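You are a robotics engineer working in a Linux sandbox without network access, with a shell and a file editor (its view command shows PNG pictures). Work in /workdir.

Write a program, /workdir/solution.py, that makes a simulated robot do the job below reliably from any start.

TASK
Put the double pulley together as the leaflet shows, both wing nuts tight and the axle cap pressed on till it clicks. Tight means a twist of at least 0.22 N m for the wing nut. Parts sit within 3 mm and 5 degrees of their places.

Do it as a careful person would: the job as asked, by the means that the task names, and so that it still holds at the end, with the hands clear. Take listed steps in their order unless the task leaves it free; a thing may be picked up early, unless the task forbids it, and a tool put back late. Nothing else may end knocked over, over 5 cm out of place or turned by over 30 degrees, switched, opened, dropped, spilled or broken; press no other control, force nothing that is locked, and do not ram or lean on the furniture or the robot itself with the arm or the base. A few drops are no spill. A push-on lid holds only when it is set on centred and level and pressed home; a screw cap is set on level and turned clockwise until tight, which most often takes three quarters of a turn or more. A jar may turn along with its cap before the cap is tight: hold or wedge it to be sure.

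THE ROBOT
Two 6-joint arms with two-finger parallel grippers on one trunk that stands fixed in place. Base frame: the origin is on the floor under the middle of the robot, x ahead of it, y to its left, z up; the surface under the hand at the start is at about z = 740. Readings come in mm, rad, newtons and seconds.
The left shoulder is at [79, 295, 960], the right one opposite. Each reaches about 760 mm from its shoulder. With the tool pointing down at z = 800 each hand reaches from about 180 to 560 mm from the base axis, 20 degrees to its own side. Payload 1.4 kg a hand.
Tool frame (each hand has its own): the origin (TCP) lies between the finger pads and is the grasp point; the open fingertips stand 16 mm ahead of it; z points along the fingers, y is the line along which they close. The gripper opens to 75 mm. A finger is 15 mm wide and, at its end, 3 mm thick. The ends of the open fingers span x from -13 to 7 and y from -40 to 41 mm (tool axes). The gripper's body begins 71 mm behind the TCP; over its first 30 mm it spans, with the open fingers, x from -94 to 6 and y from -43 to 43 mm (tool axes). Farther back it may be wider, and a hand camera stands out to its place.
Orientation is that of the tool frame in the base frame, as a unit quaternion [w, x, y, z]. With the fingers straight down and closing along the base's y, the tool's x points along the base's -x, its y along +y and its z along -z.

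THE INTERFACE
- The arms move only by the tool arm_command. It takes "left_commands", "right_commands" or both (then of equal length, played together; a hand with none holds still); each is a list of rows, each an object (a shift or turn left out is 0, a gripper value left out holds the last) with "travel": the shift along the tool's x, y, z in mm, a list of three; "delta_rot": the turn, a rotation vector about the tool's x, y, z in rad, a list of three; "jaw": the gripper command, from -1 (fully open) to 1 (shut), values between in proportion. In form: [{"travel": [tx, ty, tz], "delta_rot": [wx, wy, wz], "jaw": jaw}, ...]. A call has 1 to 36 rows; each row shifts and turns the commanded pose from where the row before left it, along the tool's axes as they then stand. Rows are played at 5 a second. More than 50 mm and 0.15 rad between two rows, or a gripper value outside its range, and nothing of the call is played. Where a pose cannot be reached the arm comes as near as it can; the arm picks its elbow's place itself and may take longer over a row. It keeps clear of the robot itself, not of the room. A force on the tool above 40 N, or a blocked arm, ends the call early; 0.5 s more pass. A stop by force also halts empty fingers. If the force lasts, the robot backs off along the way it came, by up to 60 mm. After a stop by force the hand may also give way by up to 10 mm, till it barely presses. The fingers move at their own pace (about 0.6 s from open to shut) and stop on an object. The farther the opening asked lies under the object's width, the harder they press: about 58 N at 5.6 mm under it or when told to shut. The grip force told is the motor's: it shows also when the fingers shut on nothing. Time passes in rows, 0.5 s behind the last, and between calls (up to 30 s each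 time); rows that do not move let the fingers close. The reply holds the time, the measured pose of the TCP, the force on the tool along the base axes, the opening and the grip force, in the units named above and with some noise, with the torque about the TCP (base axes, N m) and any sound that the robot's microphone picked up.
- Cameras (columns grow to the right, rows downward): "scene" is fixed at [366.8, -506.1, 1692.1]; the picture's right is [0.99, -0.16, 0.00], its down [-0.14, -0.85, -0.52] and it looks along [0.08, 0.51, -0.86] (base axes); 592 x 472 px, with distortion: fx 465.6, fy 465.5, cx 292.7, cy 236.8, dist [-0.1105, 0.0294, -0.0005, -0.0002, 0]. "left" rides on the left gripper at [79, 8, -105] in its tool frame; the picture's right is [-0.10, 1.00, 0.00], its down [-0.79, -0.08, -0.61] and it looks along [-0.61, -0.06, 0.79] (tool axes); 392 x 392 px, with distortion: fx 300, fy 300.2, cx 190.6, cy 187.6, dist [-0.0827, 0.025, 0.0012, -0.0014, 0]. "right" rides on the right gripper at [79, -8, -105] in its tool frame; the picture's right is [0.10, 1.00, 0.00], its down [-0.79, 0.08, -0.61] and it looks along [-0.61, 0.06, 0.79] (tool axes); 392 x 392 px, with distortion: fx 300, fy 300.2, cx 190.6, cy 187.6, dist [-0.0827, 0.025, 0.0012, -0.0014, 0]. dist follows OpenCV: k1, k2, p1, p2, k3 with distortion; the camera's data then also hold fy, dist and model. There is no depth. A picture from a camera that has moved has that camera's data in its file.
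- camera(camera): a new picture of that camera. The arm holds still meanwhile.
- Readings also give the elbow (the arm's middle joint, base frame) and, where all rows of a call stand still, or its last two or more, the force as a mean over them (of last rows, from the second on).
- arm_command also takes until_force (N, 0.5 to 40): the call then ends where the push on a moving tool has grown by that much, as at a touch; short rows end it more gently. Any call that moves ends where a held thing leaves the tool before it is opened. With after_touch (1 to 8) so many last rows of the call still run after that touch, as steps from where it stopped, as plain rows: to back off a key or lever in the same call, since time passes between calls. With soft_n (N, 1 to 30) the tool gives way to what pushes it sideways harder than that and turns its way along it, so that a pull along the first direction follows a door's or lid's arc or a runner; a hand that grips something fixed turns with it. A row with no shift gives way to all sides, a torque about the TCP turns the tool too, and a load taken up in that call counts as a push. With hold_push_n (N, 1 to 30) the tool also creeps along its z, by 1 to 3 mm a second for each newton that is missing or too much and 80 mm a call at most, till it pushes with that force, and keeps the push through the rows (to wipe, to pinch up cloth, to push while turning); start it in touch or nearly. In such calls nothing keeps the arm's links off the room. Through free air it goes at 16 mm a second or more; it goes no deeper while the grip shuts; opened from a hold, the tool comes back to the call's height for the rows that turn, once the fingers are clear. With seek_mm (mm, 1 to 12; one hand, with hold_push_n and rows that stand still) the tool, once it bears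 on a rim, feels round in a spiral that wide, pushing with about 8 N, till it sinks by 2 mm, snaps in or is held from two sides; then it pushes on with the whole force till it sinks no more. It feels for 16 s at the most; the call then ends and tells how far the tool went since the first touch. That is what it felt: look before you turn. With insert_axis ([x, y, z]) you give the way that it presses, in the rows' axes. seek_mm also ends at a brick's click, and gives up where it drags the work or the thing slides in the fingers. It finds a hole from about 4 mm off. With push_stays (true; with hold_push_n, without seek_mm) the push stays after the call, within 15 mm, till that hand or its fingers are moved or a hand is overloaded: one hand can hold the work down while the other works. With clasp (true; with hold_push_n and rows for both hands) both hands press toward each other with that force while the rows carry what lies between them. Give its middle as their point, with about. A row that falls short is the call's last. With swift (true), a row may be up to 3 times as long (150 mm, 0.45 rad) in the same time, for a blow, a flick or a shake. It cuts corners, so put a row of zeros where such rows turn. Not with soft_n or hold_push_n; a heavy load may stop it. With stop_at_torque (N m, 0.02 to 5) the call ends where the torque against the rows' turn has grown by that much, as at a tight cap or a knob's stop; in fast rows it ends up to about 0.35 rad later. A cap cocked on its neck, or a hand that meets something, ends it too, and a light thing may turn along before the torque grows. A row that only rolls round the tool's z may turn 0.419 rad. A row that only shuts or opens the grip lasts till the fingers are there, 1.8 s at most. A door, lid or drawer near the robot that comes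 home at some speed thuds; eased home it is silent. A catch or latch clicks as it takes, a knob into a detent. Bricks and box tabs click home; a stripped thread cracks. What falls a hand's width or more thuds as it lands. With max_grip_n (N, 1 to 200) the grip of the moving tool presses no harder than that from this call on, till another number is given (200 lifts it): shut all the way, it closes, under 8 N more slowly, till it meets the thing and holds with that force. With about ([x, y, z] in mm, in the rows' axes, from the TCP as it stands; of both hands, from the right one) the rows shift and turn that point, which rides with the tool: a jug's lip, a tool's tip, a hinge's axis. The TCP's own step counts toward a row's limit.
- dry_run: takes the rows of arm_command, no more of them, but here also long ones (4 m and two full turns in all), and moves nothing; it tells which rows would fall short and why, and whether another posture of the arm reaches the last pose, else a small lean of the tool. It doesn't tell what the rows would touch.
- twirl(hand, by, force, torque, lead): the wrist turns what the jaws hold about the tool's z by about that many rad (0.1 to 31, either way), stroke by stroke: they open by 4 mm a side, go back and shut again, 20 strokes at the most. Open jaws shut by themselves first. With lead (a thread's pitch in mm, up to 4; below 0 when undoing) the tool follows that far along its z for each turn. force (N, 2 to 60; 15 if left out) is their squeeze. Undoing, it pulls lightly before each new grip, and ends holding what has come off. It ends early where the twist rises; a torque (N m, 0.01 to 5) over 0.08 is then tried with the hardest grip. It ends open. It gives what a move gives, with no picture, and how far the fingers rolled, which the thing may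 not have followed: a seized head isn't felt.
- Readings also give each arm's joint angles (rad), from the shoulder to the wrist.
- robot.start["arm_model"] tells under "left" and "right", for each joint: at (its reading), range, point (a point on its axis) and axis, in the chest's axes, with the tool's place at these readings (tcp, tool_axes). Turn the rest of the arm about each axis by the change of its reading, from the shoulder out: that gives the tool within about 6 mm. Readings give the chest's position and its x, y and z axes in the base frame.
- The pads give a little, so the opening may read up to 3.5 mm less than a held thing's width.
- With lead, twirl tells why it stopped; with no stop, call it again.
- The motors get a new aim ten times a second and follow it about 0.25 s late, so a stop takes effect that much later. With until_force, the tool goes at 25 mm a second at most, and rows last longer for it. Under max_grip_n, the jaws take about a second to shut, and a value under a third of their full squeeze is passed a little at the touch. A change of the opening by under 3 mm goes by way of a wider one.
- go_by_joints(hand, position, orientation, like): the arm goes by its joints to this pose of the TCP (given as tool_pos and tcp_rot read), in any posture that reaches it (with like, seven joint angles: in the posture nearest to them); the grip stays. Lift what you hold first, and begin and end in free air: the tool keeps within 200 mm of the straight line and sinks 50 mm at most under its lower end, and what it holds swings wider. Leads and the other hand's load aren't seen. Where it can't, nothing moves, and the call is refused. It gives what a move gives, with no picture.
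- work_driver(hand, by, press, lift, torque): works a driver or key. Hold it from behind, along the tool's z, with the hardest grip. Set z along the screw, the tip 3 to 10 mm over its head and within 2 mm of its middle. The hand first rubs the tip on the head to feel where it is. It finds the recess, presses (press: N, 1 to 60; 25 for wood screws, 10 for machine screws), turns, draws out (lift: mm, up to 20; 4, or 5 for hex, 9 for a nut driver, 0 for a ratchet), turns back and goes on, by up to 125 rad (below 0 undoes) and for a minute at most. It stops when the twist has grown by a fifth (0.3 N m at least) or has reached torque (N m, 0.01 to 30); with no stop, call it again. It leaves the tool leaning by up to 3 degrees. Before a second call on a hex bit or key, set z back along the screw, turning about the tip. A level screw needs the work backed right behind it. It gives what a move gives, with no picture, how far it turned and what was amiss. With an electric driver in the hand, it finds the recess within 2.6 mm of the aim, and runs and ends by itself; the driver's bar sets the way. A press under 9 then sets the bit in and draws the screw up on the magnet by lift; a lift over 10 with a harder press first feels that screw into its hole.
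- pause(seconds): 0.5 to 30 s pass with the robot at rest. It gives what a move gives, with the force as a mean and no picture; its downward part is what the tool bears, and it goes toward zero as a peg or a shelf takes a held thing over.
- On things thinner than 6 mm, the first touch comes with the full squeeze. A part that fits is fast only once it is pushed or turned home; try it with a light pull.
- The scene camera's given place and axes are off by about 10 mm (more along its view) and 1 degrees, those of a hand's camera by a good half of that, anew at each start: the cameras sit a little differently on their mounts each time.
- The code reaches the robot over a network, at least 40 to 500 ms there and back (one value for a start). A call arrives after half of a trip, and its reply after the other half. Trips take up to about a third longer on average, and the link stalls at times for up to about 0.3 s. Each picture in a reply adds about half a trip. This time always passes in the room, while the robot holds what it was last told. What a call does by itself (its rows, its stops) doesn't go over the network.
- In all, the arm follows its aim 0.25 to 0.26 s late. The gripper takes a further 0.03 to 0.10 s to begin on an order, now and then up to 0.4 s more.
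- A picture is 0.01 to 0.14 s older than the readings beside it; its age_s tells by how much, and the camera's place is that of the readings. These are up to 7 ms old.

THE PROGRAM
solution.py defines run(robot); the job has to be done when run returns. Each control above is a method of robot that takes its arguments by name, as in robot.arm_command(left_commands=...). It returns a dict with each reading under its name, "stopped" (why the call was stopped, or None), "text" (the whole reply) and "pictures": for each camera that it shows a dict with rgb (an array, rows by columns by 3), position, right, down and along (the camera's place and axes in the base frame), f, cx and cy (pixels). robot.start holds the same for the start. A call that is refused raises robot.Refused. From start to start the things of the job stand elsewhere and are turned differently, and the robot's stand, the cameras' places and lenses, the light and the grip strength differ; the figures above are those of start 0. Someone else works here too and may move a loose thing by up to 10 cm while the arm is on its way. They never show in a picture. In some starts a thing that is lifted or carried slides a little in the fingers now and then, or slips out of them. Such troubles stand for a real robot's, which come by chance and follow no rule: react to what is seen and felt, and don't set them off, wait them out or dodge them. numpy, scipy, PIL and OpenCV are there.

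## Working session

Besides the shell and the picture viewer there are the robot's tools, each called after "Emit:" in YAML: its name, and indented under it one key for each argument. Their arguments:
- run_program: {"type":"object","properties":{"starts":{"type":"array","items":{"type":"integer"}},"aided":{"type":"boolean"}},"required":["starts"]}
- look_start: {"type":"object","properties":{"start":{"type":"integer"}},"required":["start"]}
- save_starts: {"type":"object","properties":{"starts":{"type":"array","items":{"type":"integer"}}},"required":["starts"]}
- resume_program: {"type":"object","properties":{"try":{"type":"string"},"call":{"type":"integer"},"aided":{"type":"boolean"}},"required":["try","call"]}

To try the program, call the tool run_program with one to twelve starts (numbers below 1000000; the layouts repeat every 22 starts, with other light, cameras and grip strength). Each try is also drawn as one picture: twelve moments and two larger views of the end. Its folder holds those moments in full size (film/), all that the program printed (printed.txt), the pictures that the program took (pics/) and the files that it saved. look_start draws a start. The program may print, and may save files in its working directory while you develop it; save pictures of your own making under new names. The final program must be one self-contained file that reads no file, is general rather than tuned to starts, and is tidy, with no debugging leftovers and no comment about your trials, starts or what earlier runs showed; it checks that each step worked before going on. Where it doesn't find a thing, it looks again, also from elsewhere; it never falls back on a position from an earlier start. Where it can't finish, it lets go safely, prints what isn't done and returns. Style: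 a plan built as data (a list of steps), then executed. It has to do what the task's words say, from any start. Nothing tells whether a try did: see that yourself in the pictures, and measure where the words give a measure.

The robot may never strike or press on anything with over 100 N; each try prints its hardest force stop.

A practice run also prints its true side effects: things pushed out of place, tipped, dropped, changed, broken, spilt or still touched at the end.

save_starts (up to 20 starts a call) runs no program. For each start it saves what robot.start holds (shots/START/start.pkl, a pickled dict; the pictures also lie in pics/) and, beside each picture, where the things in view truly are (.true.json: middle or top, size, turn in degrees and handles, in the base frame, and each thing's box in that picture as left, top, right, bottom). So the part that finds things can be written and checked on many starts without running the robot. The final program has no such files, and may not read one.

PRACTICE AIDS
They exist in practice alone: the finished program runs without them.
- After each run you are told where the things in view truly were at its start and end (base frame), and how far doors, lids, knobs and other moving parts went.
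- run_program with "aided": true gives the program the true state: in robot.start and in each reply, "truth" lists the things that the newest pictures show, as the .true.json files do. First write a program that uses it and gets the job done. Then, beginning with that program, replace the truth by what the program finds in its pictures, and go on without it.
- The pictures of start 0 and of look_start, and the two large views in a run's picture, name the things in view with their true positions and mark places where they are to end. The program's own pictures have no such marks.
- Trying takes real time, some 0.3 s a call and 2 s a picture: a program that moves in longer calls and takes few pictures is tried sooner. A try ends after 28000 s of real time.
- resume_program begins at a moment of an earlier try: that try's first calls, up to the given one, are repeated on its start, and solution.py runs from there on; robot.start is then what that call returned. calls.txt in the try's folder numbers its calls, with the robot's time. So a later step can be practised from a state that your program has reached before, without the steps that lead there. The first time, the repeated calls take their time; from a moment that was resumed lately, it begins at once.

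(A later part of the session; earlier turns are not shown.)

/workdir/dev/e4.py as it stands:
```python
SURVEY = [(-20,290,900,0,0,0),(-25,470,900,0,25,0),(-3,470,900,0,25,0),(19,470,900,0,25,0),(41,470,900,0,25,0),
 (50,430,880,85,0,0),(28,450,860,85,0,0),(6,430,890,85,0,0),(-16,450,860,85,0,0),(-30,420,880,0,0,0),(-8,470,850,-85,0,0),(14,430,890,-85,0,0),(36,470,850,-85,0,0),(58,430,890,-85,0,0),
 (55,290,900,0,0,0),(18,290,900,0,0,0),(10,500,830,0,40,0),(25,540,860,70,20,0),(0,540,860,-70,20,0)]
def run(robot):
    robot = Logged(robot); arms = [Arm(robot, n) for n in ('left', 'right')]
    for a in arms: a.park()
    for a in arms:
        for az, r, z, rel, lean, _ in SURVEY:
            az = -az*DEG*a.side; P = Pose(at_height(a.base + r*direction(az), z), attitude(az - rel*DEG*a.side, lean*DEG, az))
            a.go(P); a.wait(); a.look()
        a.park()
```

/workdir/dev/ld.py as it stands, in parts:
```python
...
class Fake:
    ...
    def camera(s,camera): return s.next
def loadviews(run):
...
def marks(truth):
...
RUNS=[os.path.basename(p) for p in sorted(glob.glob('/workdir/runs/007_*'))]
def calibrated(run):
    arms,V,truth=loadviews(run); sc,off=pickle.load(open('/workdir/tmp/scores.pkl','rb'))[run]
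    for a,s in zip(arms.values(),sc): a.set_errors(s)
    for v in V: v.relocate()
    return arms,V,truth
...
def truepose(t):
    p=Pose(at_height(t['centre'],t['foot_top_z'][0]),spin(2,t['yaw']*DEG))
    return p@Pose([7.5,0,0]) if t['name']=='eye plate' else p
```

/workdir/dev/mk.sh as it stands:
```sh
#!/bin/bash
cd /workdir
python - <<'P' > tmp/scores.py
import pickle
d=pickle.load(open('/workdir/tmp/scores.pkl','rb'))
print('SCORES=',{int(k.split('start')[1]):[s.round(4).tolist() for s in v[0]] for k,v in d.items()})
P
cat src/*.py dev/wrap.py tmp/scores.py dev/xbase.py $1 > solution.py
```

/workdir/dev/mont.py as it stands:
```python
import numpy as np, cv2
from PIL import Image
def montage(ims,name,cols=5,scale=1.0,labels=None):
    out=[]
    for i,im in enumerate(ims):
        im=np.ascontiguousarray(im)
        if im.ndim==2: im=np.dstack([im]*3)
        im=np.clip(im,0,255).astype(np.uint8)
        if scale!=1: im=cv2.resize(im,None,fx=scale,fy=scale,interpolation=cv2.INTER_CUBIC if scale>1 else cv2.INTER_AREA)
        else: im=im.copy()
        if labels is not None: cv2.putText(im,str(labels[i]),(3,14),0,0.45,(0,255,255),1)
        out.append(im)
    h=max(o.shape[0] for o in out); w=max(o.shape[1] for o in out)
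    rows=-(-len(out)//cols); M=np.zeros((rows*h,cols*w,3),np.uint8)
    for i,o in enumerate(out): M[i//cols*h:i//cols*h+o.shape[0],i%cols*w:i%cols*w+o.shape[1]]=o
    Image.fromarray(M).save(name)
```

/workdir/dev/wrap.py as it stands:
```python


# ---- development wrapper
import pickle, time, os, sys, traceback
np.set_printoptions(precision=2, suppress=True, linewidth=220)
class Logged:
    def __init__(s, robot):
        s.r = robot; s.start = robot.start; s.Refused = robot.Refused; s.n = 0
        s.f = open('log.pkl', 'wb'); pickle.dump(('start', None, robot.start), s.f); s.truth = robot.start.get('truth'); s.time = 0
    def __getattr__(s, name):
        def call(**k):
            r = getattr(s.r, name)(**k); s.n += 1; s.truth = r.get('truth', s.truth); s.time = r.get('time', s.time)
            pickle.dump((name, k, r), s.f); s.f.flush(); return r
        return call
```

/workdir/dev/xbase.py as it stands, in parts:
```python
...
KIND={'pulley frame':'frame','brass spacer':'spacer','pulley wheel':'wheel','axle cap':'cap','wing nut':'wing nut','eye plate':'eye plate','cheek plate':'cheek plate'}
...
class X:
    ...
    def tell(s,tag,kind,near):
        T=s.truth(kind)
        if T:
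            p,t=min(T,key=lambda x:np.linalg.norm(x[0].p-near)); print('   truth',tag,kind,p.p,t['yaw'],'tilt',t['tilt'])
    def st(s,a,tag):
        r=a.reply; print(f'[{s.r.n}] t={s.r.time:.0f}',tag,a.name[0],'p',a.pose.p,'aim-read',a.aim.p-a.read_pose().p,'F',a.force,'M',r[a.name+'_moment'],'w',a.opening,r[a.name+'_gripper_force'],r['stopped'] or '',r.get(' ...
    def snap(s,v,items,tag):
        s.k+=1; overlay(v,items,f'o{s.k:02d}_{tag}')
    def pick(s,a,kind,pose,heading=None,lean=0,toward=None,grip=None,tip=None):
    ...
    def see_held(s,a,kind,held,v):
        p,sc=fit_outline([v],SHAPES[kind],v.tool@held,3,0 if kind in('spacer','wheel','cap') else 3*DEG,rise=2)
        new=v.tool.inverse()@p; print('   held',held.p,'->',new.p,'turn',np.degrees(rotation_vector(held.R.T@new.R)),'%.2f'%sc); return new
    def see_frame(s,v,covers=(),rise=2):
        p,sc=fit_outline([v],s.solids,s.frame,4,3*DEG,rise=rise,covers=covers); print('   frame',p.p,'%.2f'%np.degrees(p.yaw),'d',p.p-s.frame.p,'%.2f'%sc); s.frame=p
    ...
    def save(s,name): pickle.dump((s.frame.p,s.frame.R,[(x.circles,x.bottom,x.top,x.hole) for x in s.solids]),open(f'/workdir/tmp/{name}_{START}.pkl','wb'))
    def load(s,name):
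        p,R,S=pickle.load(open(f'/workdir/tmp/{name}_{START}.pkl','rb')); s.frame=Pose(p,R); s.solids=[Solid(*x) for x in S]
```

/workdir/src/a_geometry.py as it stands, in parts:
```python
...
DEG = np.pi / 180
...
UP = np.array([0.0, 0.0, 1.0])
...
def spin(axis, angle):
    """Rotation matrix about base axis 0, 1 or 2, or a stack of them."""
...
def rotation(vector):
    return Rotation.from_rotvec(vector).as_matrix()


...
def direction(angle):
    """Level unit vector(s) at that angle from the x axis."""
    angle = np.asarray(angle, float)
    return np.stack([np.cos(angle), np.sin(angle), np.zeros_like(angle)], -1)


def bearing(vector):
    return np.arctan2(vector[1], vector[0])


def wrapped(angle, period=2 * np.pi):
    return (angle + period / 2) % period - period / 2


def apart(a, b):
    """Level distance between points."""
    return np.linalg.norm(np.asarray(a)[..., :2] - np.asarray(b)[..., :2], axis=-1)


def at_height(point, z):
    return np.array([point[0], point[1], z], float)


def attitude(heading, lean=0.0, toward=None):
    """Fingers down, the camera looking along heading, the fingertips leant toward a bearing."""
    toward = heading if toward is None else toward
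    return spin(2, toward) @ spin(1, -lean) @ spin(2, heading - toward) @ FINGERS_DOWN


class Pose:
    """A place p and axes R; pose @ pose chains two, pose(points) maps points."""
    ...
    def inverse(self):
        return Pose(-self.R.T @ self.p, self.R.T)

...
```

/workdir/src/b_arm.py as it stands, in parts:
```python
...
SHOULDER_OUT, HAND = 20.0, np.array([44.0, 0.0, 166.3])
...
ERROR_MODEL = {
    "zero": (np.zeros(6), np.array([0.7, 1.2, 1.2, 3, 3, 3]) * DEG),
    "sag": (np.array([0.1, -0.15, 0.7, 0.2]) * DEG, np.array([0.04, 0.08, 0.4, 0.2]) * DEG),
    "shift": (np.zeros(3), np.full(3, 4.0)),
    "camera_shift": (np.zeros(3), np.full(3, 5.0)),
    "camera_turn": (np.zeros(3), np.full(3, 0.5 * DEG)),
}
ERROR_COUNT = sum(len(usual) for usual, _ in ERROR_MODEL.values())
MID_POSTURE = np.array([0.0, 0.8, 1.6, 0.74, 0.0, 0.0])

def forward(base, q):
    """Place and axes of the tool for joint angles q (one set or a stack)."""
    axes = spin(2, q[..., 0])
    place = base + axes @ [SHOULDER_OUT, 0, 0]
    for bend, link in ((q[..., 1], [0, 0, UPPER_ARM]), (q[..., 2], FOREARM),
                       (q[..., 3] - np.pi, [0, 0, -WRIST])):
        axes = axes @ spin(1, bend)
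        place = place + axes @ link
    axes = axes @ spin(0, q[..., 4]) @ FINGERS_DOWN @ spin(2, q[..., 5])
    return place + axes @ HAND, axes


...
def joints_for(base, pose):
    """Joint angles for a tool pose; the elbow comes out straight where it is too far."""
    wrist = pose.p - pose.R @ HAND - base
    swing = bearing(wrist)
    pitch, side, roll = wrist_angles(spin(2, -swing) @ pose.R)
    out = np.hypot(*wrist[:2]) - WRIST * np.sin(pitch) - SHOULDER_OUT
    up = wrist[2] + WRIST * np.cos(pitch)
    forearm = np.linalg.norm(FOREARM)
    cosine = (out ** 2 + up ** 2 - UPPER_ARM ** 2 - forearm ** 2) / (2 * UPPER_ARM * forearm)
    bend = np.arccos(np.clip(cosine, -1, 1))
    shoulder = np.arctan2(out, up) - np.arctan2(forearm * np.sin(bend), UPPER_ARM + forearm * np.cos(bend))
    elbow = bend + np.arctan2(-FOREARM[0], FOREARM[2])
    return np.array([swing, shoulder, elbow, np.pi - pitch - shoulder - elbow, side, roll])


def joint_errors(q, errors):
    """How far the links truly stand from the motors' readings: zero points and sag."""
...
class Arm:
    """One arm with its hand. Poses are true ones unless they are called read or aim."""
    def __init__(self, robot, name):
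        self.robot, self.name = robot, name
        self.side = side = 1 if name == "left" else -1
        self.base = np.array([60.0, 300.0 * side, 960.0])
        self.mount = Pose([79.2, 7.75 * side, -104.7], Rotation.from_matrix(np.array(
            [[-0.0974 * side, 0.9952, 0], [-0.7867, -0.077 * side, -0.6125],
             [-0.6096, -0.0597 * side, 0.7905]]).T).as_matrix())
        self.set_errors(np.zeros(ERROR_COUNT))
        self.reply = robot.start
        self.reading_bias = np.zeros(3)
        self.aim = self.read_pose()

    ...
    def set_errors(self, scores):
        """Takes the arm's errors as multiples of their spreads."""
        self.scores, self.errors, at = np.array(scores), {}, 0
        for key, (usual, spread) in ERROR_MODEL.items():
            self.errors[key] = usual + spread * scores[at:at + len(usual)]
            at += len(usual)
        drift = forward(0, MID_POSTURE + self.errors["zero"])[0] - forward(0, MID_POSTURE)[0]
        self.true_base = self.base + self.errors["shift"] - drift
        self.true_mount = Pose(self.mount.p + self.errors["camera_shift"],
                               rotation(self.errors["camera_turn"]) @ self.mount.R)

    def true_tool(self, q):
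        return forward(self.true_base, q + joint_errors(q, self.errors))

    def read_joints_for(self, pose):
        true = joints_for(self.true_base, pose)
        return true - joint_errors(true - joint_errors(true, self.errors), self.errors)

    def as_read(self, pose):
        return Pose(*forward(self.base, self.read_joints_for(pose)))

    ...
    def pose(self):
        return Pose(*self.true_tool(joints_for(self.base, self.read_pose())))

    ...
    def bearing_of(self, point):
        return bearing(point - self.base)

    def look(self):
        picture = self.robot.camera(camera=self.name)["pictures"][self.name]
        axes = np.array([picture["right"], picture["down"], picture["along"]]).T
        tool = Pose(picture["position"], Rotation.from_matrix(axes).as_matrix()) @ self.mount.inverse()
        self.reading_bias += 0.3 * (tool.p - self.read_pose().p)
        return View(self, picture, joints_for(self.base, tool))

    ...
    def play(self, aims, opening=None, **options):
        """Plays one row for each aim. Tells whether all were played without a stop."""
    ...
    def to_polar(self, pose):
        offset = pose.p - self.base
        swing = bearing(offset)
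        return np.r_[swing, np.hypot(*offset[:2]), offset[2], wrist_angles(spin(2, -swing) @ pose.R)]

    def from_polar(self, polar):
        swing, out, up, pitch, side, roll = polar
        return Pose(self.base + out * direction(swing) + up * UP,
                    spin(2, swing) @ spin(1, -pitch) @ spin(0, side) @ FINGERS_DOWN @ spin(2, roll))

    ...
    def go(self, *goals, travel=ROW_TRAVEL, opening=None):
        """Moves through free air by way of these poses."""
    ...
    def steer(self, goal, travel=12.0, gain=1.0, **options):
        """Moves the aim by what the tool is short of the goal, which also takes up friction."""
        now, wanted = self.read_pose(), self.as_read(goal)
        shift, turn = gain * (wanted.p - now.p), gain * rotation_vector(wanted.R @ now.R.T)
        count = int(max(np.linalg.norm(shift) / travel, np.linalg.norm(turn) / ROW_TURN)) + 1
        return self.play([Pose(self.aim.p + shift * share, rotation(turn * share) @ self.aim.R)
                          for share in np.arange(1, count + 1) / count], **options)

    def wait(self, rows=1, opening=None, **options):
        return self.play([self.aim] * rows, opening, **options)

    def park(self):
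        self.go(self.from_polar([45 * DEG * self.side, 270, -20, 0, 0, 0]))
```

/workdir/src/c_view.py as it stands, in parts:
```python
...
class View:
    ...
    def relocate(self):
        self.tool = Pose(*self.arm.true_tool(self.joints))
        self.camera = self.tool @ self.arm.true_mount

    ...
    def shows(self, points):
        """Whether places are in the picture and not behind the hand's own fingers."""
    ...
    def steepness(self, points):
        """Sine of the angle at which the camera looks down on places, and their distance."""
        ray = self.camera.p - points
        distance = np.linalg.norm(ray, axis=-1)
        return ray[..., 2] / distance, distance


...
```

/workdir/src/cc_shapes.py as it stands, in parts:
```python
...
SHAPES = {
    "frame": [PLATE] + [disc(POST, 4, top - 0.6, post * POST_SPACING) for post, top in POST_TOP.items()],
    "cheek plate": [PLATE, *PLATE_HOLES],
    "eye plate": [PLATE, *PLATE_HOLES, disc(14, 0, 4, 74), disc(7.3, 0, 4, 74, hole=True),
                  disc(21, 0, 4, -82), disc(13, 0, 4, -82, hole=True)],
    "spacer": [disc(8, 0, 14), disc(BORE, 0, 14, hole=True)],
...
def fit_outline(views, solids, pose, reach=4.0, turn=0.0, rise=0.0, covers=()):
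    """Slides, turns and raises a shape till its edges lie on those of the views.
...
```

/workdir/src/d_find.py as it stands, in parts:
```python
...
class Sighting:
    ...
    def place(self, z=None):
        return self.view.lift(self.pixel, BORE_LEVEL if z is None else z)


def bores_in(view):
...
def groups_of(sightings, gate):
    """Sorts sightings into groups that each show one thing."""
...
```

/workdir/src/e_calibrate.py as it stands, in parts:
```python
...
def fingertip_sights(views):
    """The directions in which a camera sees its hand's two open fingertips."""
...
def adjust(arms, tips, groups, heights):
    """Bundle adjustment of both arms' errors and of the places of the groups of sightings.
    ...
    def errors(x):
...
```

View /workdir/tmp/b.png

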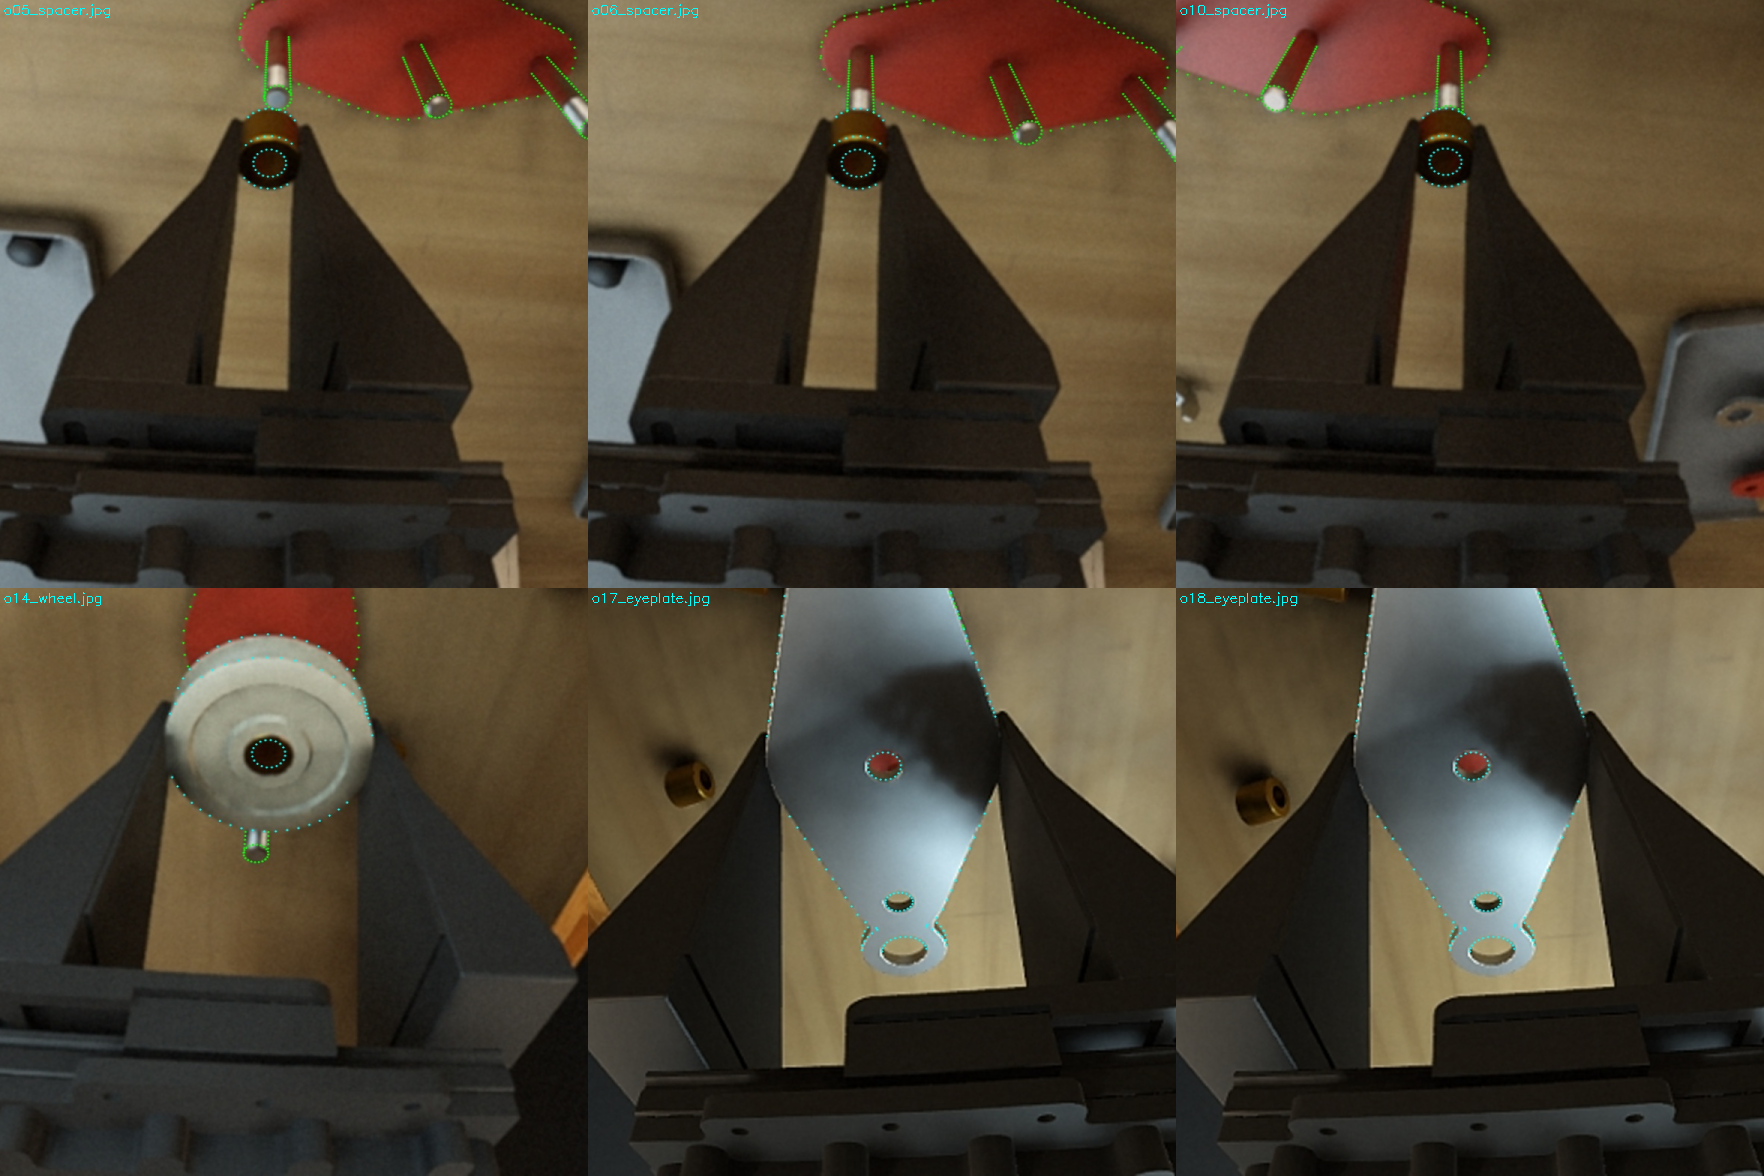

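View /workdir/tmp/a.png

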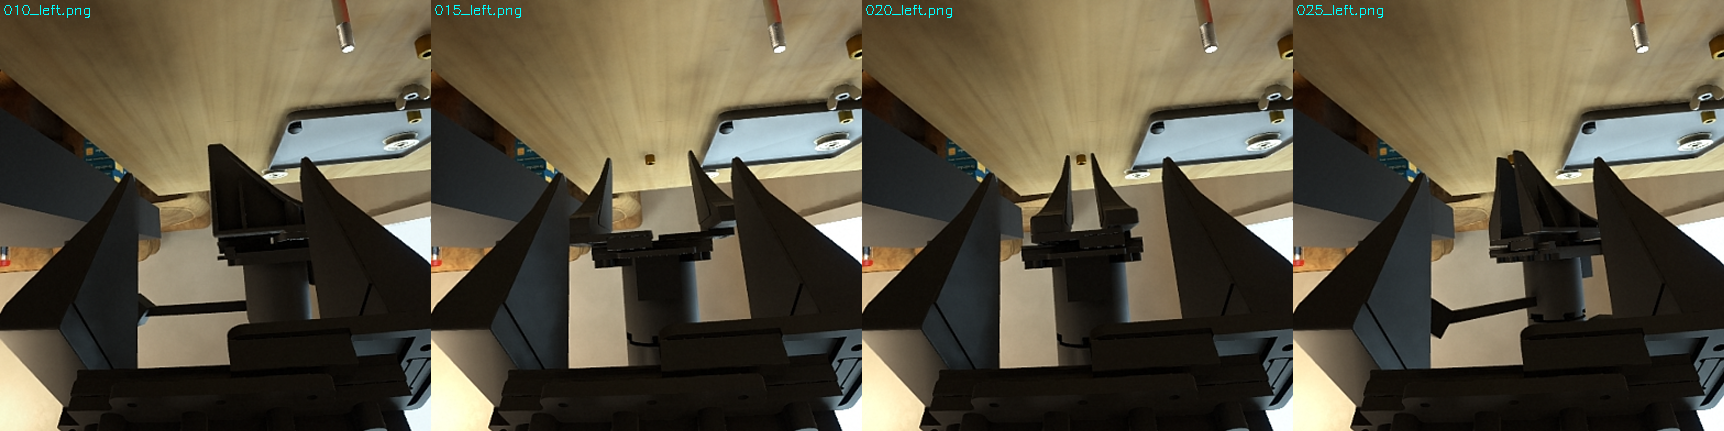

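```bash
cd /workdir && cat > dev/h1.py <<'E'
exec(open('/workdir/dev/ld.py').read())
S=pickle.load(open('tmp/scores.pkl','rb'))
for run in RUNS:
    arms,V,truth=calibrated(run); out=[]
    for name,tn in(('frame','pulley frame'),('cheek plate','cheek plate')):
      t=[t for t in truth if t['name']==tn][0]; p=truepose(t)
      for a in arms.values():
        W=sorted([v for v in V if v.arm is a and v.shows(p([[-60,0,0],[0,0,0],[60,0,0]])).all() and v.steepness(p.p)[1]<300],key=lambda v:v.steepness(p.p)[1])[:4]
        z=[]
        for v in W:
            q,s=fit_outline([v],SHAPES[name],p,6,3*DEG,rise=6); q,s=fit_outline([v],SHAPES[name],q,1,1*DEG,rise=3); z.append(q.p[2]-p.p[2])
        if z: out.append(f'{name[0]}{a.name[0]} {np.round(z,1)}')
    print(run[4:],S[run][1],*out)
E
python dev/h1.py
```

```text
start0 [-0.81 -0.64 -0.68] fl [-0.2] cl [-0.5 -1.3]
start10 [-0.91  0.8  -0.18] fr [ 1.2 -1. ] cl [-2.5 -1.6 -0.7]
start11 [-1.31 -0.02 -0.42] fr [-1.1] cl [0.]
start12 [-1.06  1.21 -1.49] fl [-1.9] cl [-1.1 -0.1 -1.2]
start13 [-1.29 -1.08 -1.15] fl [1.4] fr [-2.8] cl [-2.2 -1.2]
start2 [-1.2   0.74 -0.69] fl [-1.9] cl [-0.8  0.1 -1.7]
start3 [-0.84  0.24 -0.96] fr [1.6 1.4] cl [-0.2 -1.9]
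start4 [-1.42  0.42 -0.83] fl [-1.3 -0.6] cl [-1.6 -2.3]
start5 [-2.44  1.76 -0.2 ] fl [0.5] cl [ 0.6 -0.7]
start6 [-1.79  0.61 -0.44] fl [0.2] cl [-0.4 -1.2 -0.8]
start7 [ 0.29 -0.54 -1.39] fl [1.3 0.6] fr [3.] cl [-3.]
start9 [-0.98 -0.17 -1.02] fl [-0.6] fr [0.6] cl [-1.8 -1.4]
```

```bash
cd /workdir && cat > dev/h2.py <<'E'
exec(open('/workdir/dev/ld.py').read())
run='007_start4'
arms,V,truth=calibrated(run); A=list(arms.values()); M=marks(truth); P=np.array([m[1] for m in M])
arms2,V2,_=loadviews('009_start4')
tips={a.name:fingertip_sights([v for v in V if v.arm is a]) for a in A}
def near():
    for a in A: arms2[a.name].set_errors(a.scores)
    out=[]
    for v in V2:
        v.relocate()
        if apart(v.tool.p,[290,0])<70 and v.tool.p[2]<845 and v.call<100:
            q=Pose([290,1,742],spin(2,np.pi/2))
            for _ in range(2): q,s=fit_outline([v],SHAPES['frame'],q,4,2*DEG,rise=4)
            out.append(f'{v.arm.name[0]}{q.p.round(1)}')
    print(*out); print([ (np.degrees(a.errors['zero']),np.degrees(a.errors['sag']),a.errors['shift']) for a in A])
S=[x for v in V for x in bores_in(v)]; G=groups_of(S,6)
X=adjust(A,tips,G,[(757,4)]*len(G)); k=[apart(P,x).argmin() for x in X]
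for x,i,g in zip(X,k,G): print(M[i][0],P[i],x-P[i],''.join(s.view.arm.name[0] for s in g))
near()
X=adjust(A,tips,G,[(P[i][2],0.3) for i in k]); print(np.percentile(adjust.last,[50,90])); near()
E
python dev/h2.py
```

```text
spacer [ 555. -156.  758.] [-1.59 -0.66 -0.05] rrrrll
wheel [ 592. -265.  757.] [-0.38 -1.36 -1.68] rrrrrr
cheek [584.25 292.28 762.  ] [-1.2   1.29 -2.13] lllll
cheek [573. 341. 762.] [-0.89  1.45 -2.31] lllll
nut [519. -95. 751.] [-2.04 -0.59  0.84] rrrrll
eye [461.44 360.41 762.  ] [-2.12  1.55 -1.22] ll
spacer [485.  -7. 754.] [-1.76  0.33  1.21] lrrlrlrl
cheek [561.75 389.72 762.  ] [-0.56  2.08 -2.73] lllll
wheel [ 409. -417.  753.] [-1.28 -1.68  0.89] rrrr
eye [472.69 311.69 762.  ] [-2.27  1.29 -1.4 ] llll
eye [483.93 262.97 762.  ] [-2.26  0.92 -1.61] llll
spacer [561. -13. 754.] [-1.76  0.67  0.09] rrlllrlrl
nut [629.  -9. 751.] [-1.56 -0.05 -0.64] rlrl
nut [629.  -9. 751.] [-4.52  5.82  6.  ] l
nut [519. -95. 751.] [-1.72 -3.2   1.85] rr
eye [461.44 360.41 762.  ] [-1.86  5.83 -5.  ] l
l[289.6   0.4 742.8] r[288.8   0.9 745.1] r[288.7   0.6 745.3] r[288.6   1.  745.5] r[287.7   1.6 746.9]
[(array([ 0.04, -0.25, -0.01,  0.2 ,  0.06, -0.32]), array([ 0.09, -0.13,  0.99,  0.21]), array([0.34, 1.14, 1.89])), (array([ 0.07,  0.13,  0.33,  2.77,  0.38, -1.27]), array([ 0.09, -0.06,  1.08,  0.2 ]), array([-0.34, -1.14,  3.99]))]
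[0.26 0.62]
l[289.3   1.  744.7] r[288.2   0.3 745.5] r[288.2   0.1 745. ] r[288.4   0.7 745.5] r[287.6   1.  746.6]
[(array([ 0.09, -0.32, -0.18,  0.38,  0.02, -0.26]), array([ 0.09, -0.1 ,  0.94,  0.21]), array([0.3 , 2.17, 3.38])), (array([ 0.01, -0.38,  0.54,  2.7 ,  0.5 , -1.44]), array([ 0.08, -0.06,  1.02,  0.2 ]), array([-0.3 , -2.17,  3.87]))]
```

```bash
cd /workdir && cat > dev/h3.py <<'E'
exec(open('/workdir/dev/ld.py').read())
import itertools
base_model=dict(ERROR_MODEL)
old_set=Arm.set_errors
def true_tool(self,q):
    e=self.errors; d=joint_errors(q,e)
    if 'scale' in e: d=d+e['scale']*(q-MID_POSTURE)
    p,R=forward(0,q+d)
    if 'tilt' in e:
        T=rotation(np.r_[e['tilt'],0]); c=np.array([400,0,-200.]); p=(p-c)@T.T+c; R=T@R
    if 'len' in e:
        qq=q+d; a=spin(2,qq[...,0])@spin(1,qq[...,1]); p=p+a@[0,0,e['len'][0]]+a@spin(1,qq[...,2])@[e['len'][1],0,e['len'][2]]
    return p+self.true_base,R
Arm.true_tool=true_tool
variants={'none':{},'tilt':{'tilt':(np.zeros(2),np.full(2,1*DEG))},'scale':{'scale':(np.zeros(6),np.full(6,0.02))},'len':{'len':(np.zeros(3),np.full(3,3.))}}
arms2,V2,_=loadviews('009_start4')
for run in sys.argv[1:]:
  arms,V,truth=calibrated(run); A=list(arms.values()); M=marks(truth); P=np.array([m[1] for m in M])
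  tips={a.name:fingertip_sights([v for v in V if v.arm is a]) for a in A}; sc0=[a.scores for a in A]
  S=[x for v in V for x in bores_in(v)]; G={}
  for s in S:
      d=np.array([apart(s.place(p[2]),p) for p in P])
      if d.min()<12: G.setdefault(d.argmin(),[]).append(s)
  k=list(G); G=list(G.values())
  for name,var in variants.items():
    ERROR_MODEL.clear(); ERROR_MODEL.update(base_model); ERROR_MODEL.update(var); ERROR_COUNT=sum(len(u) for u,_ in ERROR_MODEL.values())
    for a,s in zip(A,sc0): a.set_errors(np.r_[s,np.zeros(ERROR_COUNT-19)])
    X=adjust(A,tips,G,[(P[i][2],0.5) for i in k]); E=X-P[k]
    print(run[4:],name,'px',np.percentile(adjust.last,[50,90]),'std',E.std(0),[a.errors[name]/{'tilt':DEG,'scale':.01,'len':1}[name] for a in A if var],end=' ')
    if run.endswith('start4'):
        for a in A: arms2[a.name].set_errors(a.scores)
        for v in V2:
            v.relocate()
            if apart(v.tool.p,[290,0])<70 and v.tool.p[2]<845 and v.call<100:
                q=Pose([290,1,742],spin(2,np.pi/2))
                for _ in range(2): q,s=fit_outline([v],SHAPES['frame'],q,4,2*DEG,rise=4)
                print(v.arm.name[0],q.p[2].round(1),end=' ')
    print()
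  ERROR_MODEL.clear(); ERROR_MODEL.update(base_model)
E
(python dev/h3.py 007_start4 007_start0 007_start2 > tmp/o1 & python dev/h3.py 007_start5 007_start9 007_start11 > tmp/o2; wait; cat tmp/o1 tmp/o2)
```

```text
start4 none px [0.23 0.56] std [0.7  1.63 0.38] [] l 744.6 r 745.2 r 744.9 r 746.9 r 746.6 
start4 tilt px [0.21 0.36] std [0.68 1.08 0.11] [array([ 0.26, -0.82]), array([-0.3 , -0.54])] l 740.0 r 741.2 r 741.5 r 741.4 r 742.8 
start4 scale px [0.21 0.5 ] std [0.77 1.93 0.37] [array([ 0.09, -0.5 ,  0.02, -0.19,  0.56,  0.11]), array([ 0.08, -0.68, -0.3 , -0.17,  0.32,  0.01])] l 744.7 r 745.4 r 745.0 r 746.9 r 746.8 
start4 len px [0.22 0.53] std [0.76 1.7  0.38] [array([-0.24, -1.37,  0.14]), array([ 1.74, -0.49, -0.69])] l 743.8 r 746.1 r 745.8 r 747.0 r 747.3 
start0 none px [0.24 0.54] std [1.32 1.37 0.25] [] 
start0 tilt px [0.24 0.47] std [1.2  1.03 0.13] [array([ 0.11, -0.78]), array([-0.14, -0.64])] 
start0 scale px [0.23 0.51] std [1.65 1.34 0.25] [array([-0.45, -0.27,  0.32, -0.34,  0.3 ,  0.06]), array([-0.26,  0.57,  0.39, -0.22,  0.28, -0.04])] 
start0 len px [0.24 0.54] std [1.45 1.47 0.26] [array([ 0.31, -0.77, -0.17]), array([ 0.08, -0.18, -0.3 ])] 
start2 none px [0.18 0.49] std [0.49 0.71 0.19] [] 
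start2 tilt px [0.17 0.44] std [0.46 0.44 0.09] [array([ 0.04, -0.54]), array([-0.18, -0.24])] 
start2 scale px [0.2  0.44] std [0.59 1.51 0.18] [array([-0.28, -0.02,  0.58, -0.18,  0.32,  0.12]), array([-0.21,  0.09,  0.6 , -0.39,  0.35, -0.27])] 
start2 len px [0.18 0.51] std [0.53 1.25 0.2 ] [array([ 0.97, -0.36, -0.11]), array([1.47, 0.27, 0.83])] 
start5 none px [0.23 0.61] std [1.29 1.91 0.4 ] [] 
start5 tilt px [0.18 0.33] std [1.43 0.92 0.12] [array([-0.06, -0.8 ]), array([-0.4 , -1.07])] 
start5 scale px [0.21 0.49] std [1.14 1.95 0.38] [array([-0.14,  0.97,  0.86, -0.15,  0.26,  0.1 ]), array([-0.92, -0.26,  0.26,  0.07, -0.02,  0.12])] 
start5 len px [0.23 0.59] std [1.19 1.89 0.39] [array([ 0.89,  0.46, -1.23]), array([ 0.21,  1.04, -1.55])] 
start9 none px [0.23 0.57] std [0.63 1.32 0.31] [] 
start9 tilt px [0.19 0.48] std [0.62 1.14 0.12] [array([ 0.43, -0.24]), array([-0.25,  0.12])] 
start9 scale px [0.23 0.52] std [0.67 1.95 0.29] [array([ 0.16, -1.26, -0.17, -0.19,  0.82,  0.13]), array([ 0.05, -1.1 , -0.05,  0.03,  0.29,  0.09])] 
start9 len px [0.23 0.48] std [0.78 1.94 0.31] [array([ 0.6 , -1.53,  1.03]), array([ 2.16, -0.98,  1.03])] 
start11 none px [0.24 0.44] std [1.13 1.01 0.25] [] 
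start11 tilt px [0.21 0.45] std [1.11 0.8  0.12] [array([ 0.05, -0.44]), array([-0.22, -0.2 ])] 
start11 scale px [0.21 0.46] std [1.1  1.07 0.21] [array([-0.26, -1.5 , -0.46, -0.44,  0.4 ,  0.03]), array([-0.19, -1.05, -0.13,  0.03, -0.03,  0.09])] 
start11 len px [0.25 0.48] std [1.31 1.12 0.25] [array([-0.34, -1.47,  0.64]), array([-0.15,  0.31,  0.3 ])] 
```

```bash
cd /workdir && python - <<'E'
s=open('src/b_arm.py').read()
s=s.replace('''    "shift": (np.zeros(3), np.full(3, 4.0)),
''','''    "shift": (np.zeros(3), np.full(3, 4.0)),
    "tilt": (np.array([0.15, -0.45]) * DEG, np.full(2, 0.45 * DEG)),
''')
s=s.replace('''        drift = forward(0, MID_POSTURE + self.errors["zero"])[0] - forward(0, MID_POSTURE)[0]
        self.true_base = self.base + self.errors["shift"] - drift
''','''        tilt = rotation(np.r_[self.errors["tilt"] * [self.side, 1], 0])
        drift = tilt @ forward(MID_POSTURE + self.errors["zero"])[0] - forward(MID_POSTURE)[0]
        self.true_base = Pose(self.base.p + self.errors["shift"] - drift, tilt)
''')
s=s.replace('''        return forward(self.true_base, q + joint_errors(q, self.errors))
''','''        place, axes = forward(q + joint_errors(q, self.errors))
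        return self.true_base(place), self.true_base.R @ axes
''')
s=s.replace('def forward(base, q):\n    """Place and axes of the tool for joint angles q (one set or a stack)."""','def forward(q):\n    """Place and axes of the tool, seen from the arm\'s base, for joint angles q (one set or a stack)."""')
s=s.replace("place = base + axes @ [SHOULDER_OUT, 0, 0]","place = axes @ [SHOULDER_OUT, 0, 0]")
s=s.replace("    wrist = pose.p - pose.R @ HAND - base\n","    pose = base.inverse() @ pose\n    wrist = pose(-HAND)\n")
s=s.replace("self.base = np.array([60.0, 300.0 * side, 960.0])","self.base = Pose([60, 300 * side, 960])")
s=s.replace("return Pose(*forward(self.base, self.read_joints_for(pose)))","return self.base @ Pose(*forward(self.read_joints_for(pose)))")
s=s.replace("bearing(point - self.base)","bearing(point - self.base.p)").replace("offset = pose.p - self.base\n","offset = pose.p - self.base.p\n").replace("Pose(self.base + out","Pose(self.base.p + out")
open('src/b_arm.py','w').write(s)
E
sed -i 's/R\.base)/R.base.p)/g' dev/x1.py; sed -i 's/a\.base + r/a.base.p + r/' dev/e4.py
cat > dev/g4.py <<'E'
exec(open('/workdir/dev/ld.py').read())
old=pickle.load(open('tmp/scores_old.pkl','rb')); res={}
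for run in RUNS[int(sys.argv[1])::2]:
    arms,V,truth=loadviews(run); A=list(arms.values()); M=marks(truth); P=np.array([m[1] for m in M])
    for a,s in zip(A,old[run][0]): a.set_errors(np.r_[s[:13],-1/3,1,s[13:]])
    for v in V: v.relocate()
    tips={a.name:fingertip_sights([v for v in V if v.arm is a]) for a in A}
    S=[x for v in V for x in bores_in(v)]; G={}
    for s in S:
        d=np.array([apart(s.place(p[2]),p) for p in P])
        if d.min()<12: G.setdefault(d.argmin(),[]).append(s)
    k=list(G); G=list(G.values())
    X=adjust(A,tips,G,[(P[i][2],0.5) for i in k]); E=X-P[k]
    print(run[4:],'px',np.percentile(adjust.last,[50,90]),'err',E.mean(0),E.std(0),[np.r_[a.errors['tilt'],a.errors['sag']]/DEG for a in A])
    res[run]=([a.scores for a in A],E.mean(0))
pickle.dump(res,open(f'tmp/sc{sys.argv[1]}.pkl','wb'))
E
cp tmp/scores.pkl tmp/scores_old.pkl; export OMP_NUM_THREADS=1; (python dev/g4.py 0 > tmp/o1 & python dev/g4.py 1 > tmp/o2; wait; cat tmp/o1 tmp/o2); python -c "
import pickle
d={**pickle.load(open('tmp/sc0.pkl','rb')),**pickle.load(open('tmp/sc1.pkl','rb'))}; pickle.dump(d,open('tmp/scores.pkl','wb'))"
```

```text
start0 px [0.23 0.47] err [-0.23 -0.88 -0.01] [1.2  1.07 0.12] [array([ 0.12, -0.72,  0.09, -0.1 ,  0.99,  0.21]), array([ 0.14, -0.6 ,  0.1 , -0.16,  0.8 ,  0.2 ])]
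start11 px [0.21 0.43] err [-1.04  0.13 -0.01] [1.11 0.77 0.12] [array([ 0.05, -0.49,  0.07, -0.11,  1.09,  0.2 ]), array([ 0.2 , -0.3 ,  0.07, -0.14,  0.85,  0.2 ])]
start13 px [0.16 0.32] err [-1.43 -1.3  -0.  ] [0.56 0.54 0.13] [array([ 0.4 , -0.41,  0.06, -0.12,  1.04,  0.2 ]), array([ 0.18, -0.64,  0.08, -0.09,  0.77,  0.2 ])]
start3 px [0.18 0.33] err [-0.63  0.35 -0.01] [0.86 0.96 0.11] [array([ 0.38, -0.91,  0.09, -0.12,  0.98,  0.2 ]), array([ 0.13, -0.89,  0.08, -0.13,  0.96,  0.2 ])]
start5 px [0.18 0.35] err [-1.95  1.5  -0.  ] [1.42 1.   0.14] [array([-0.05, -0.73,  0.08, -0.14,  0.88,  0.2 ]), array([ 0.42, -0.94,  0.09, -0.13,  0.88,  0.2 ])]
start7 px [0.18 0.31] err [ 0.48 -0.88 -0.01] [0.41 1.17 0.12] [array([ 0.33, -0.59,  0.08, -0.13,  0.99,  0.2 ]), array([ 0.06, -0.36,  0.08, -0.15,  0.86,  0.2 ])]
start10 px [0.17 0.33] err [-0.8   0.35 -0.01] [1.47 0.82 0.09] [array([ 0.46, -0.44,  0.08, -0.09,  1.  ,  0.2 ]), array([ 0.46, -0.38,  0.08, -0.08,  0.8 ,  0.2 ])]
start12 px [0.17 0.33] err [-0.08  0.74 -0.01] [0.86 1.45 0.1 ] [array([ 0.1 , -0.32,  0.07, -0.1 ,  0.95,  0.21]), array([ 0.31, -0.56,  0.07, -0.13,  0.98,  0.2 ])]
start2 px [0.16 0.43] err [-0.86  0.82 -0.01] [0.46 0.4  0.09] [array([ 0.05, -0.56,  0.08, -0.12,  0.92,  0.21]), array([ 0.16, -0.4 ,  0.08, -0.13,  0.9 ,  0.21])]
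start4 px [0.21 0.35] err [-1.42  0.45 -0.01] [0.67 1.12 0.11] [array([ 0.28, -0.74,  0.08, -0.12,  0.99,  0.21]), array([ 0.28, -0.56,  0.09, -0.07,  1.04,  0.2 ])]
start6 px [0.2 0.4] err [-0.79  0.84 -0.01] [0.71 1.17 0.1 ] [array([ 0.3 , -0.55,  0.06, -0.13,  0.97,  0.2 ]), array([ 0.4 , -0.57,  0.08, -0.14,  0.82,  0.2 ])]
start9 px [0.19 0.47] err [-0.93 -0.23 -0.  ] [0.69 1.02 0.12] [array([ 0.39, -0.42,  0.06, -0.1 ,  1.08,  0.21]), array([ 0.22, -0.19,  0.08, -0.1 ,  0.87,  0.2 ])]
```

```bash
cd /workdir && cat > dev/x2.py <<'E'
def run(robot):
    x=X(robot); L,R=x.arms.values()
    L.park(); R.park(); x.r.camera(camera='scene'); T0=list(x.r.truth)
    things=lambda kind:[truepose(t) for t in T0 if KIND.get(t['name'])==kind]
    fr=things('frame')[0]; a=L if fr.p[1]>0 else R
    h0=a.bearing_of(fr.p); h=fr.yaw+np.pi/2+np.pi*round(wrapped(h0-fr.yaw-np.pi/2)/np.pi)
    held=x.pick(a,'frame',fr,h); a.wait(); v=a.look(); held=x.see_held(a,'frame',held,v)
    g=max([Pose([290,0,740],spin(2,y))@held.inverse() for y in(np.pi/2,-np.pi/2)],key=a.room)
    a.go(Pose(at_height(g.p,870),g.R),g+25*UP); a.steer(g+10*UP); a.steer(g+-3*UP,travel=4,until_force=6); x.st(a,'frame down'); print('err',a.pose.p-g.p)
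    x.frame=a.pose@held; x.frame=Pose(at_height(x.frame.p,740),spin(2,x.frame.yaw)); a.wait(3,opening=30); a.steer(a.pose+45*UP); a.wait(); v=a.look(); x.see_frame(v); x.tell('set','frame',x.frame.p)
    a.go(a.pose+40*UP); a.park()
    p=min(things('spacer'),key=lambda p:apart(p.p,R.base.p)); a=R
    held=x.pick(R,'spacer',p,tip=-6); held.p[2]=16.0
    goal=lambda z: Pose(x.frame([-50,0,z])+held.p[2]*UP,attitude(0))@Pose([-held.p[0],-held.p[1],0])
    g=goal(90); a.go(Pose(at_height(g.p,870),g.R),g)
    offs=[(0,0)]*4+[(1.2,0),(-1.2,0),(0,1.2),(0,-1.2),(2,0),(-2,0),(0,2),(0,-2),(3,0),(0,3),(-3,0),(0,-3)]
    for i,o in enumerate(offs):
        o=np.r_[o,0]
        a.steer(goal(66)); a.wait(); v=a.look()
        pp,sc=fit_outline([v],SHAPES['spacer'],v.tool@held,4); held=v.tool.inverse()@pp; x.see_frame(v,[(SHAPES['spacer'],pp)]); print('TRIAL',i,o,'held',held.p)
        if i==0: x.snap(v,[(x.solids,x.frame),(SHAPES['spacer'],pp)],'sp')
        for h in(59,56,54.5): a.steer(goal(h)+o)
        pre=a.pose.p-goal(52).p
        a.play([a.aim+-z*UP for z in np.arange(2,12,2)]); e=a.pose.p-goal(52).p; print('   pre',pre,'post',e,'F',a.force,'IN' if e[2]<-4 else 'out')
        if e[2]>-4:
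            if i%2: a.wait(2,hold_push_n=4,seek_mm=9); txt=[l for l in a.reply['text'].split('\n') if 'touch' in l or 'stopped' in l]
            else:
                c=a.aim; a.play([c+direction(k*0.7)*min(5,1+k*0.16) for k in range(34)]+[c]); txt='own'
            e=a.pose.p-goal(52).p; print('   search',e,'F',a.force,'IN' if e[2]<-4 else 'out',txt,x.r.time)
        a.play([a.aim+z*UP for z in np.arange(6,43,6)])
    x.save('a'); print('END',x.r.n)
E
dev/mk.sh dev/x2.py
```

```text
(no output)
```

Emit:
run_program:
  starts: [4]
  aided: true

```text
start 4: the program ran to its end; ended at 316 s after 168 calls; force stops 0; side effects: pulley spacer0 is still touched; picture: runs/010_start4/film.png
truly, at the start (base frame, mm): pulley frame middle [425.0, 100.0, 766.0], turned 36.0 degrees; pulley wheel middle [409.0, -417.0, 746.0], turned -164.0 degrees; cheek plate middle [573.0, 341.0, 760.0], turned -77.0 degrees; eye plate middle [471.0, 319.0, 760.0], turned -77.0 degrees; brass spacer middle [299.0, -282.0, 747.0], turned 57.0 degrees; brass spacer middle [561.0, -13.0, 747.0], turned -53.0 degrees; pulley wheel middle [592.0, -265.0, 750.0], turned 165.0 degrees; brass spacer middle [485.0, -7.0, 747.0], turned 20.0 degrees; brass spacer middle [555.0, -156.0, 751.0], turned -10.0 degrees; wing nut middle [519.0, -95.0, 750.0], turned 58.0 degrees; wing nut middle [629.0, -9.0, 750.0], turned -64.0 degrees; axle cap middle [400.0, -155.0, 751.0], turned -104.0 degrees; wheel tray middle [518.0, -247.0, 747.0], turned -90.0 degrees; plate tray middle [525.0, 326.0, 749.0], turned -77.0 degrees
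truly, at the end (base frame, mm): pulley frame middle [283.0, -4.0, 766.0], turned 79.0 degrees; cheek plate middle [573.0, 341.0, 760.0], turned -77.0 degrees; brass spacer middle [287.0, -53.0, 827.0], turned 57.0 degrees; brass spacer middle [561.0, -13.0, 747.0], turned -53.0 degrees; pulley wheel middle [592.0, -265.0, 750.0], turned 165.0 degrees; brass spacer middle [485.0, -7.0, 747.0], turned 20.0 degrees; brass spacer middle [555.0, -156.0, 751.0], turned -10.0 degrees; wing nut middle [519.0, -95.0, 750.0], turned 58.0 degrees; wing nut middle [629.0, -9.0, 750.0], turned -64.0 degrees; axle cap middle [400.0, -155.0, 751.0], turned -104.0 degrees; wheel tray middle [518.0, -247.0, 747.0], turned -90.0 degrees; plate tray middle [525.0, 326.0, 749.0], turned -77.0 degrees
 post [-1.32 -0.14 -7.61] F [-0.3  0.8  0.3] IN
   frame [290.98   1.24 740.8 ] 91.55 d [ 0.41 -1.16  0.2 ] 0.53
TRIAL 6 [0.  1.2 0. ] held [ 0.97  0.4  16.01]
   pre [0.1  1.14 2.93] post [0.31 2.09 0.68] F [ 1.5 -1.9  5.9] out
   search [-0.63  2.11  0.71] F [-1.4 -1.2  5. ] out own 178.2
   frame [291.    1.7 740.3] 91.49 d [ 0.02  0.46 -0.5 ] 0.53
TRIAL 7 [ 0.  -1.2  0. ] held [ 1.72  0.3  16.  ]
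   pre [ 0.14 -2.7   1.86] post [ 0.16 -2.02  1.26] F [-0.5  0.1  5.3] out
   search [ -8.34  -0.54 -45.72] F [ 0.9 -0.1 -0.5] IN ['the right tool went since the first touch: [-7.2, 0.5, -47.7]', 'stopped in row 2 (right hand): it sank and bears again, or is held from two sides; the commanded pose is now the measured one'] 202.5
   frame [288.77  -0.24 740.9 ] 87.54 d [-2.23 -1.94  0.6 ] 0.50
TRIAL 8 [2 0 0] held [ 1.67  0.25 16.  ]
   pre [3.71 0.2  3.61] post [4.78 0.68 0.83] F [-0.9  0.3  4.8] out
   search [2.77 1.26 0.96] F [-1.4 -1.1  1.5] out own 221.0
   frame [287.73   1.27 740.1 ] 87.90 d [-1.04  1.51 -0.8 ] 0.53
TRIAL 9 [-2  0  0] held [ 1.62  0.2  16.  ]
   pre [-2.28 -0.15  2.03] post [-2.41 -0.44 -7.64] F [ 0.2  0.1 -0.6] IN
   frame [287.81   0.23 740.7 ] 86.65 d [ 0.08 -1.04  0.6 ] 0.53
TRIAL 10 [0 2 0] held [ 1.62  0.3  16.01]
   pre [-0.82  1.47  2.3 ] post [-0.18  0.66 -8.3 ] F [ 0.2 -1.4 -0.8] IN
   frame [288.06   0.58 740.7 ] 86.65 d [0.25 0.35 0.  ] 0.54
TRIAL 11 [ 0 -2  0] held [ 1.67  0.2  16.  ]
   pre [ 0.53 -2.45  2.42] post [ 2.1  -0.7   1.09] F [-0.3 -0.1  7.1] out
   search [-14.58  -4.81 -46.22] F [-0.5 -0.2 -0.4] IN ['the right tool went since the first touch: [-16.0, -4.2, -47.7]', 'stopped in row 2 (right hand): it sank and bears again, or is held from two sides; the commanded pose is now the measured one'] 269.9
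   frame [293.36   2.91 737.5 ] 83.31 d [ 5.3   2.33 -3.2 ] 0.33
TRIAL 12 [3 0 0] held [ 1.67  0.4  16.  ]
   pre [4.18 1.06 3.2 ] post [ 4.71  0.89 -6.11] F [0.8 2.  0.4] IN
   frame [292.44   4.32 738.7 ] 83.90 d [-0.92  1.41  1.2 ] 0.31
TRIAL 13 [0 3 0] held [ 1.62  0.25 16.  ]
   pre [0.92 4.67 2.52] post [ 1.95  6.08 -5.85] F [ 0.   0.1 -0.2] IN
   frame [294.02   2.49 741.9 ] 84.01 d [ 1.58 -1.83  3.2 ] 0.29
TRIAL 14 [-3  0  0] held [ 1.62  0.2  16.  ]
   pre [-2.29  0.08  1.98] post [-1.27  0.33 -5.85] F [-0.2  0.2  0.5] IN
   frame [292.34   1.37 742.9 ] 82.76 d [-1.68 -1.12  1.  ] 0.29
TRIAL 15 [ 0 -3  0] held [ 1.62  0.15 16.  ]
   pre [-0.55 -3.82  1.93] post [-0.4  -3.91 -7.67] F [0.5 0.1 0.8] IN
END 168
```

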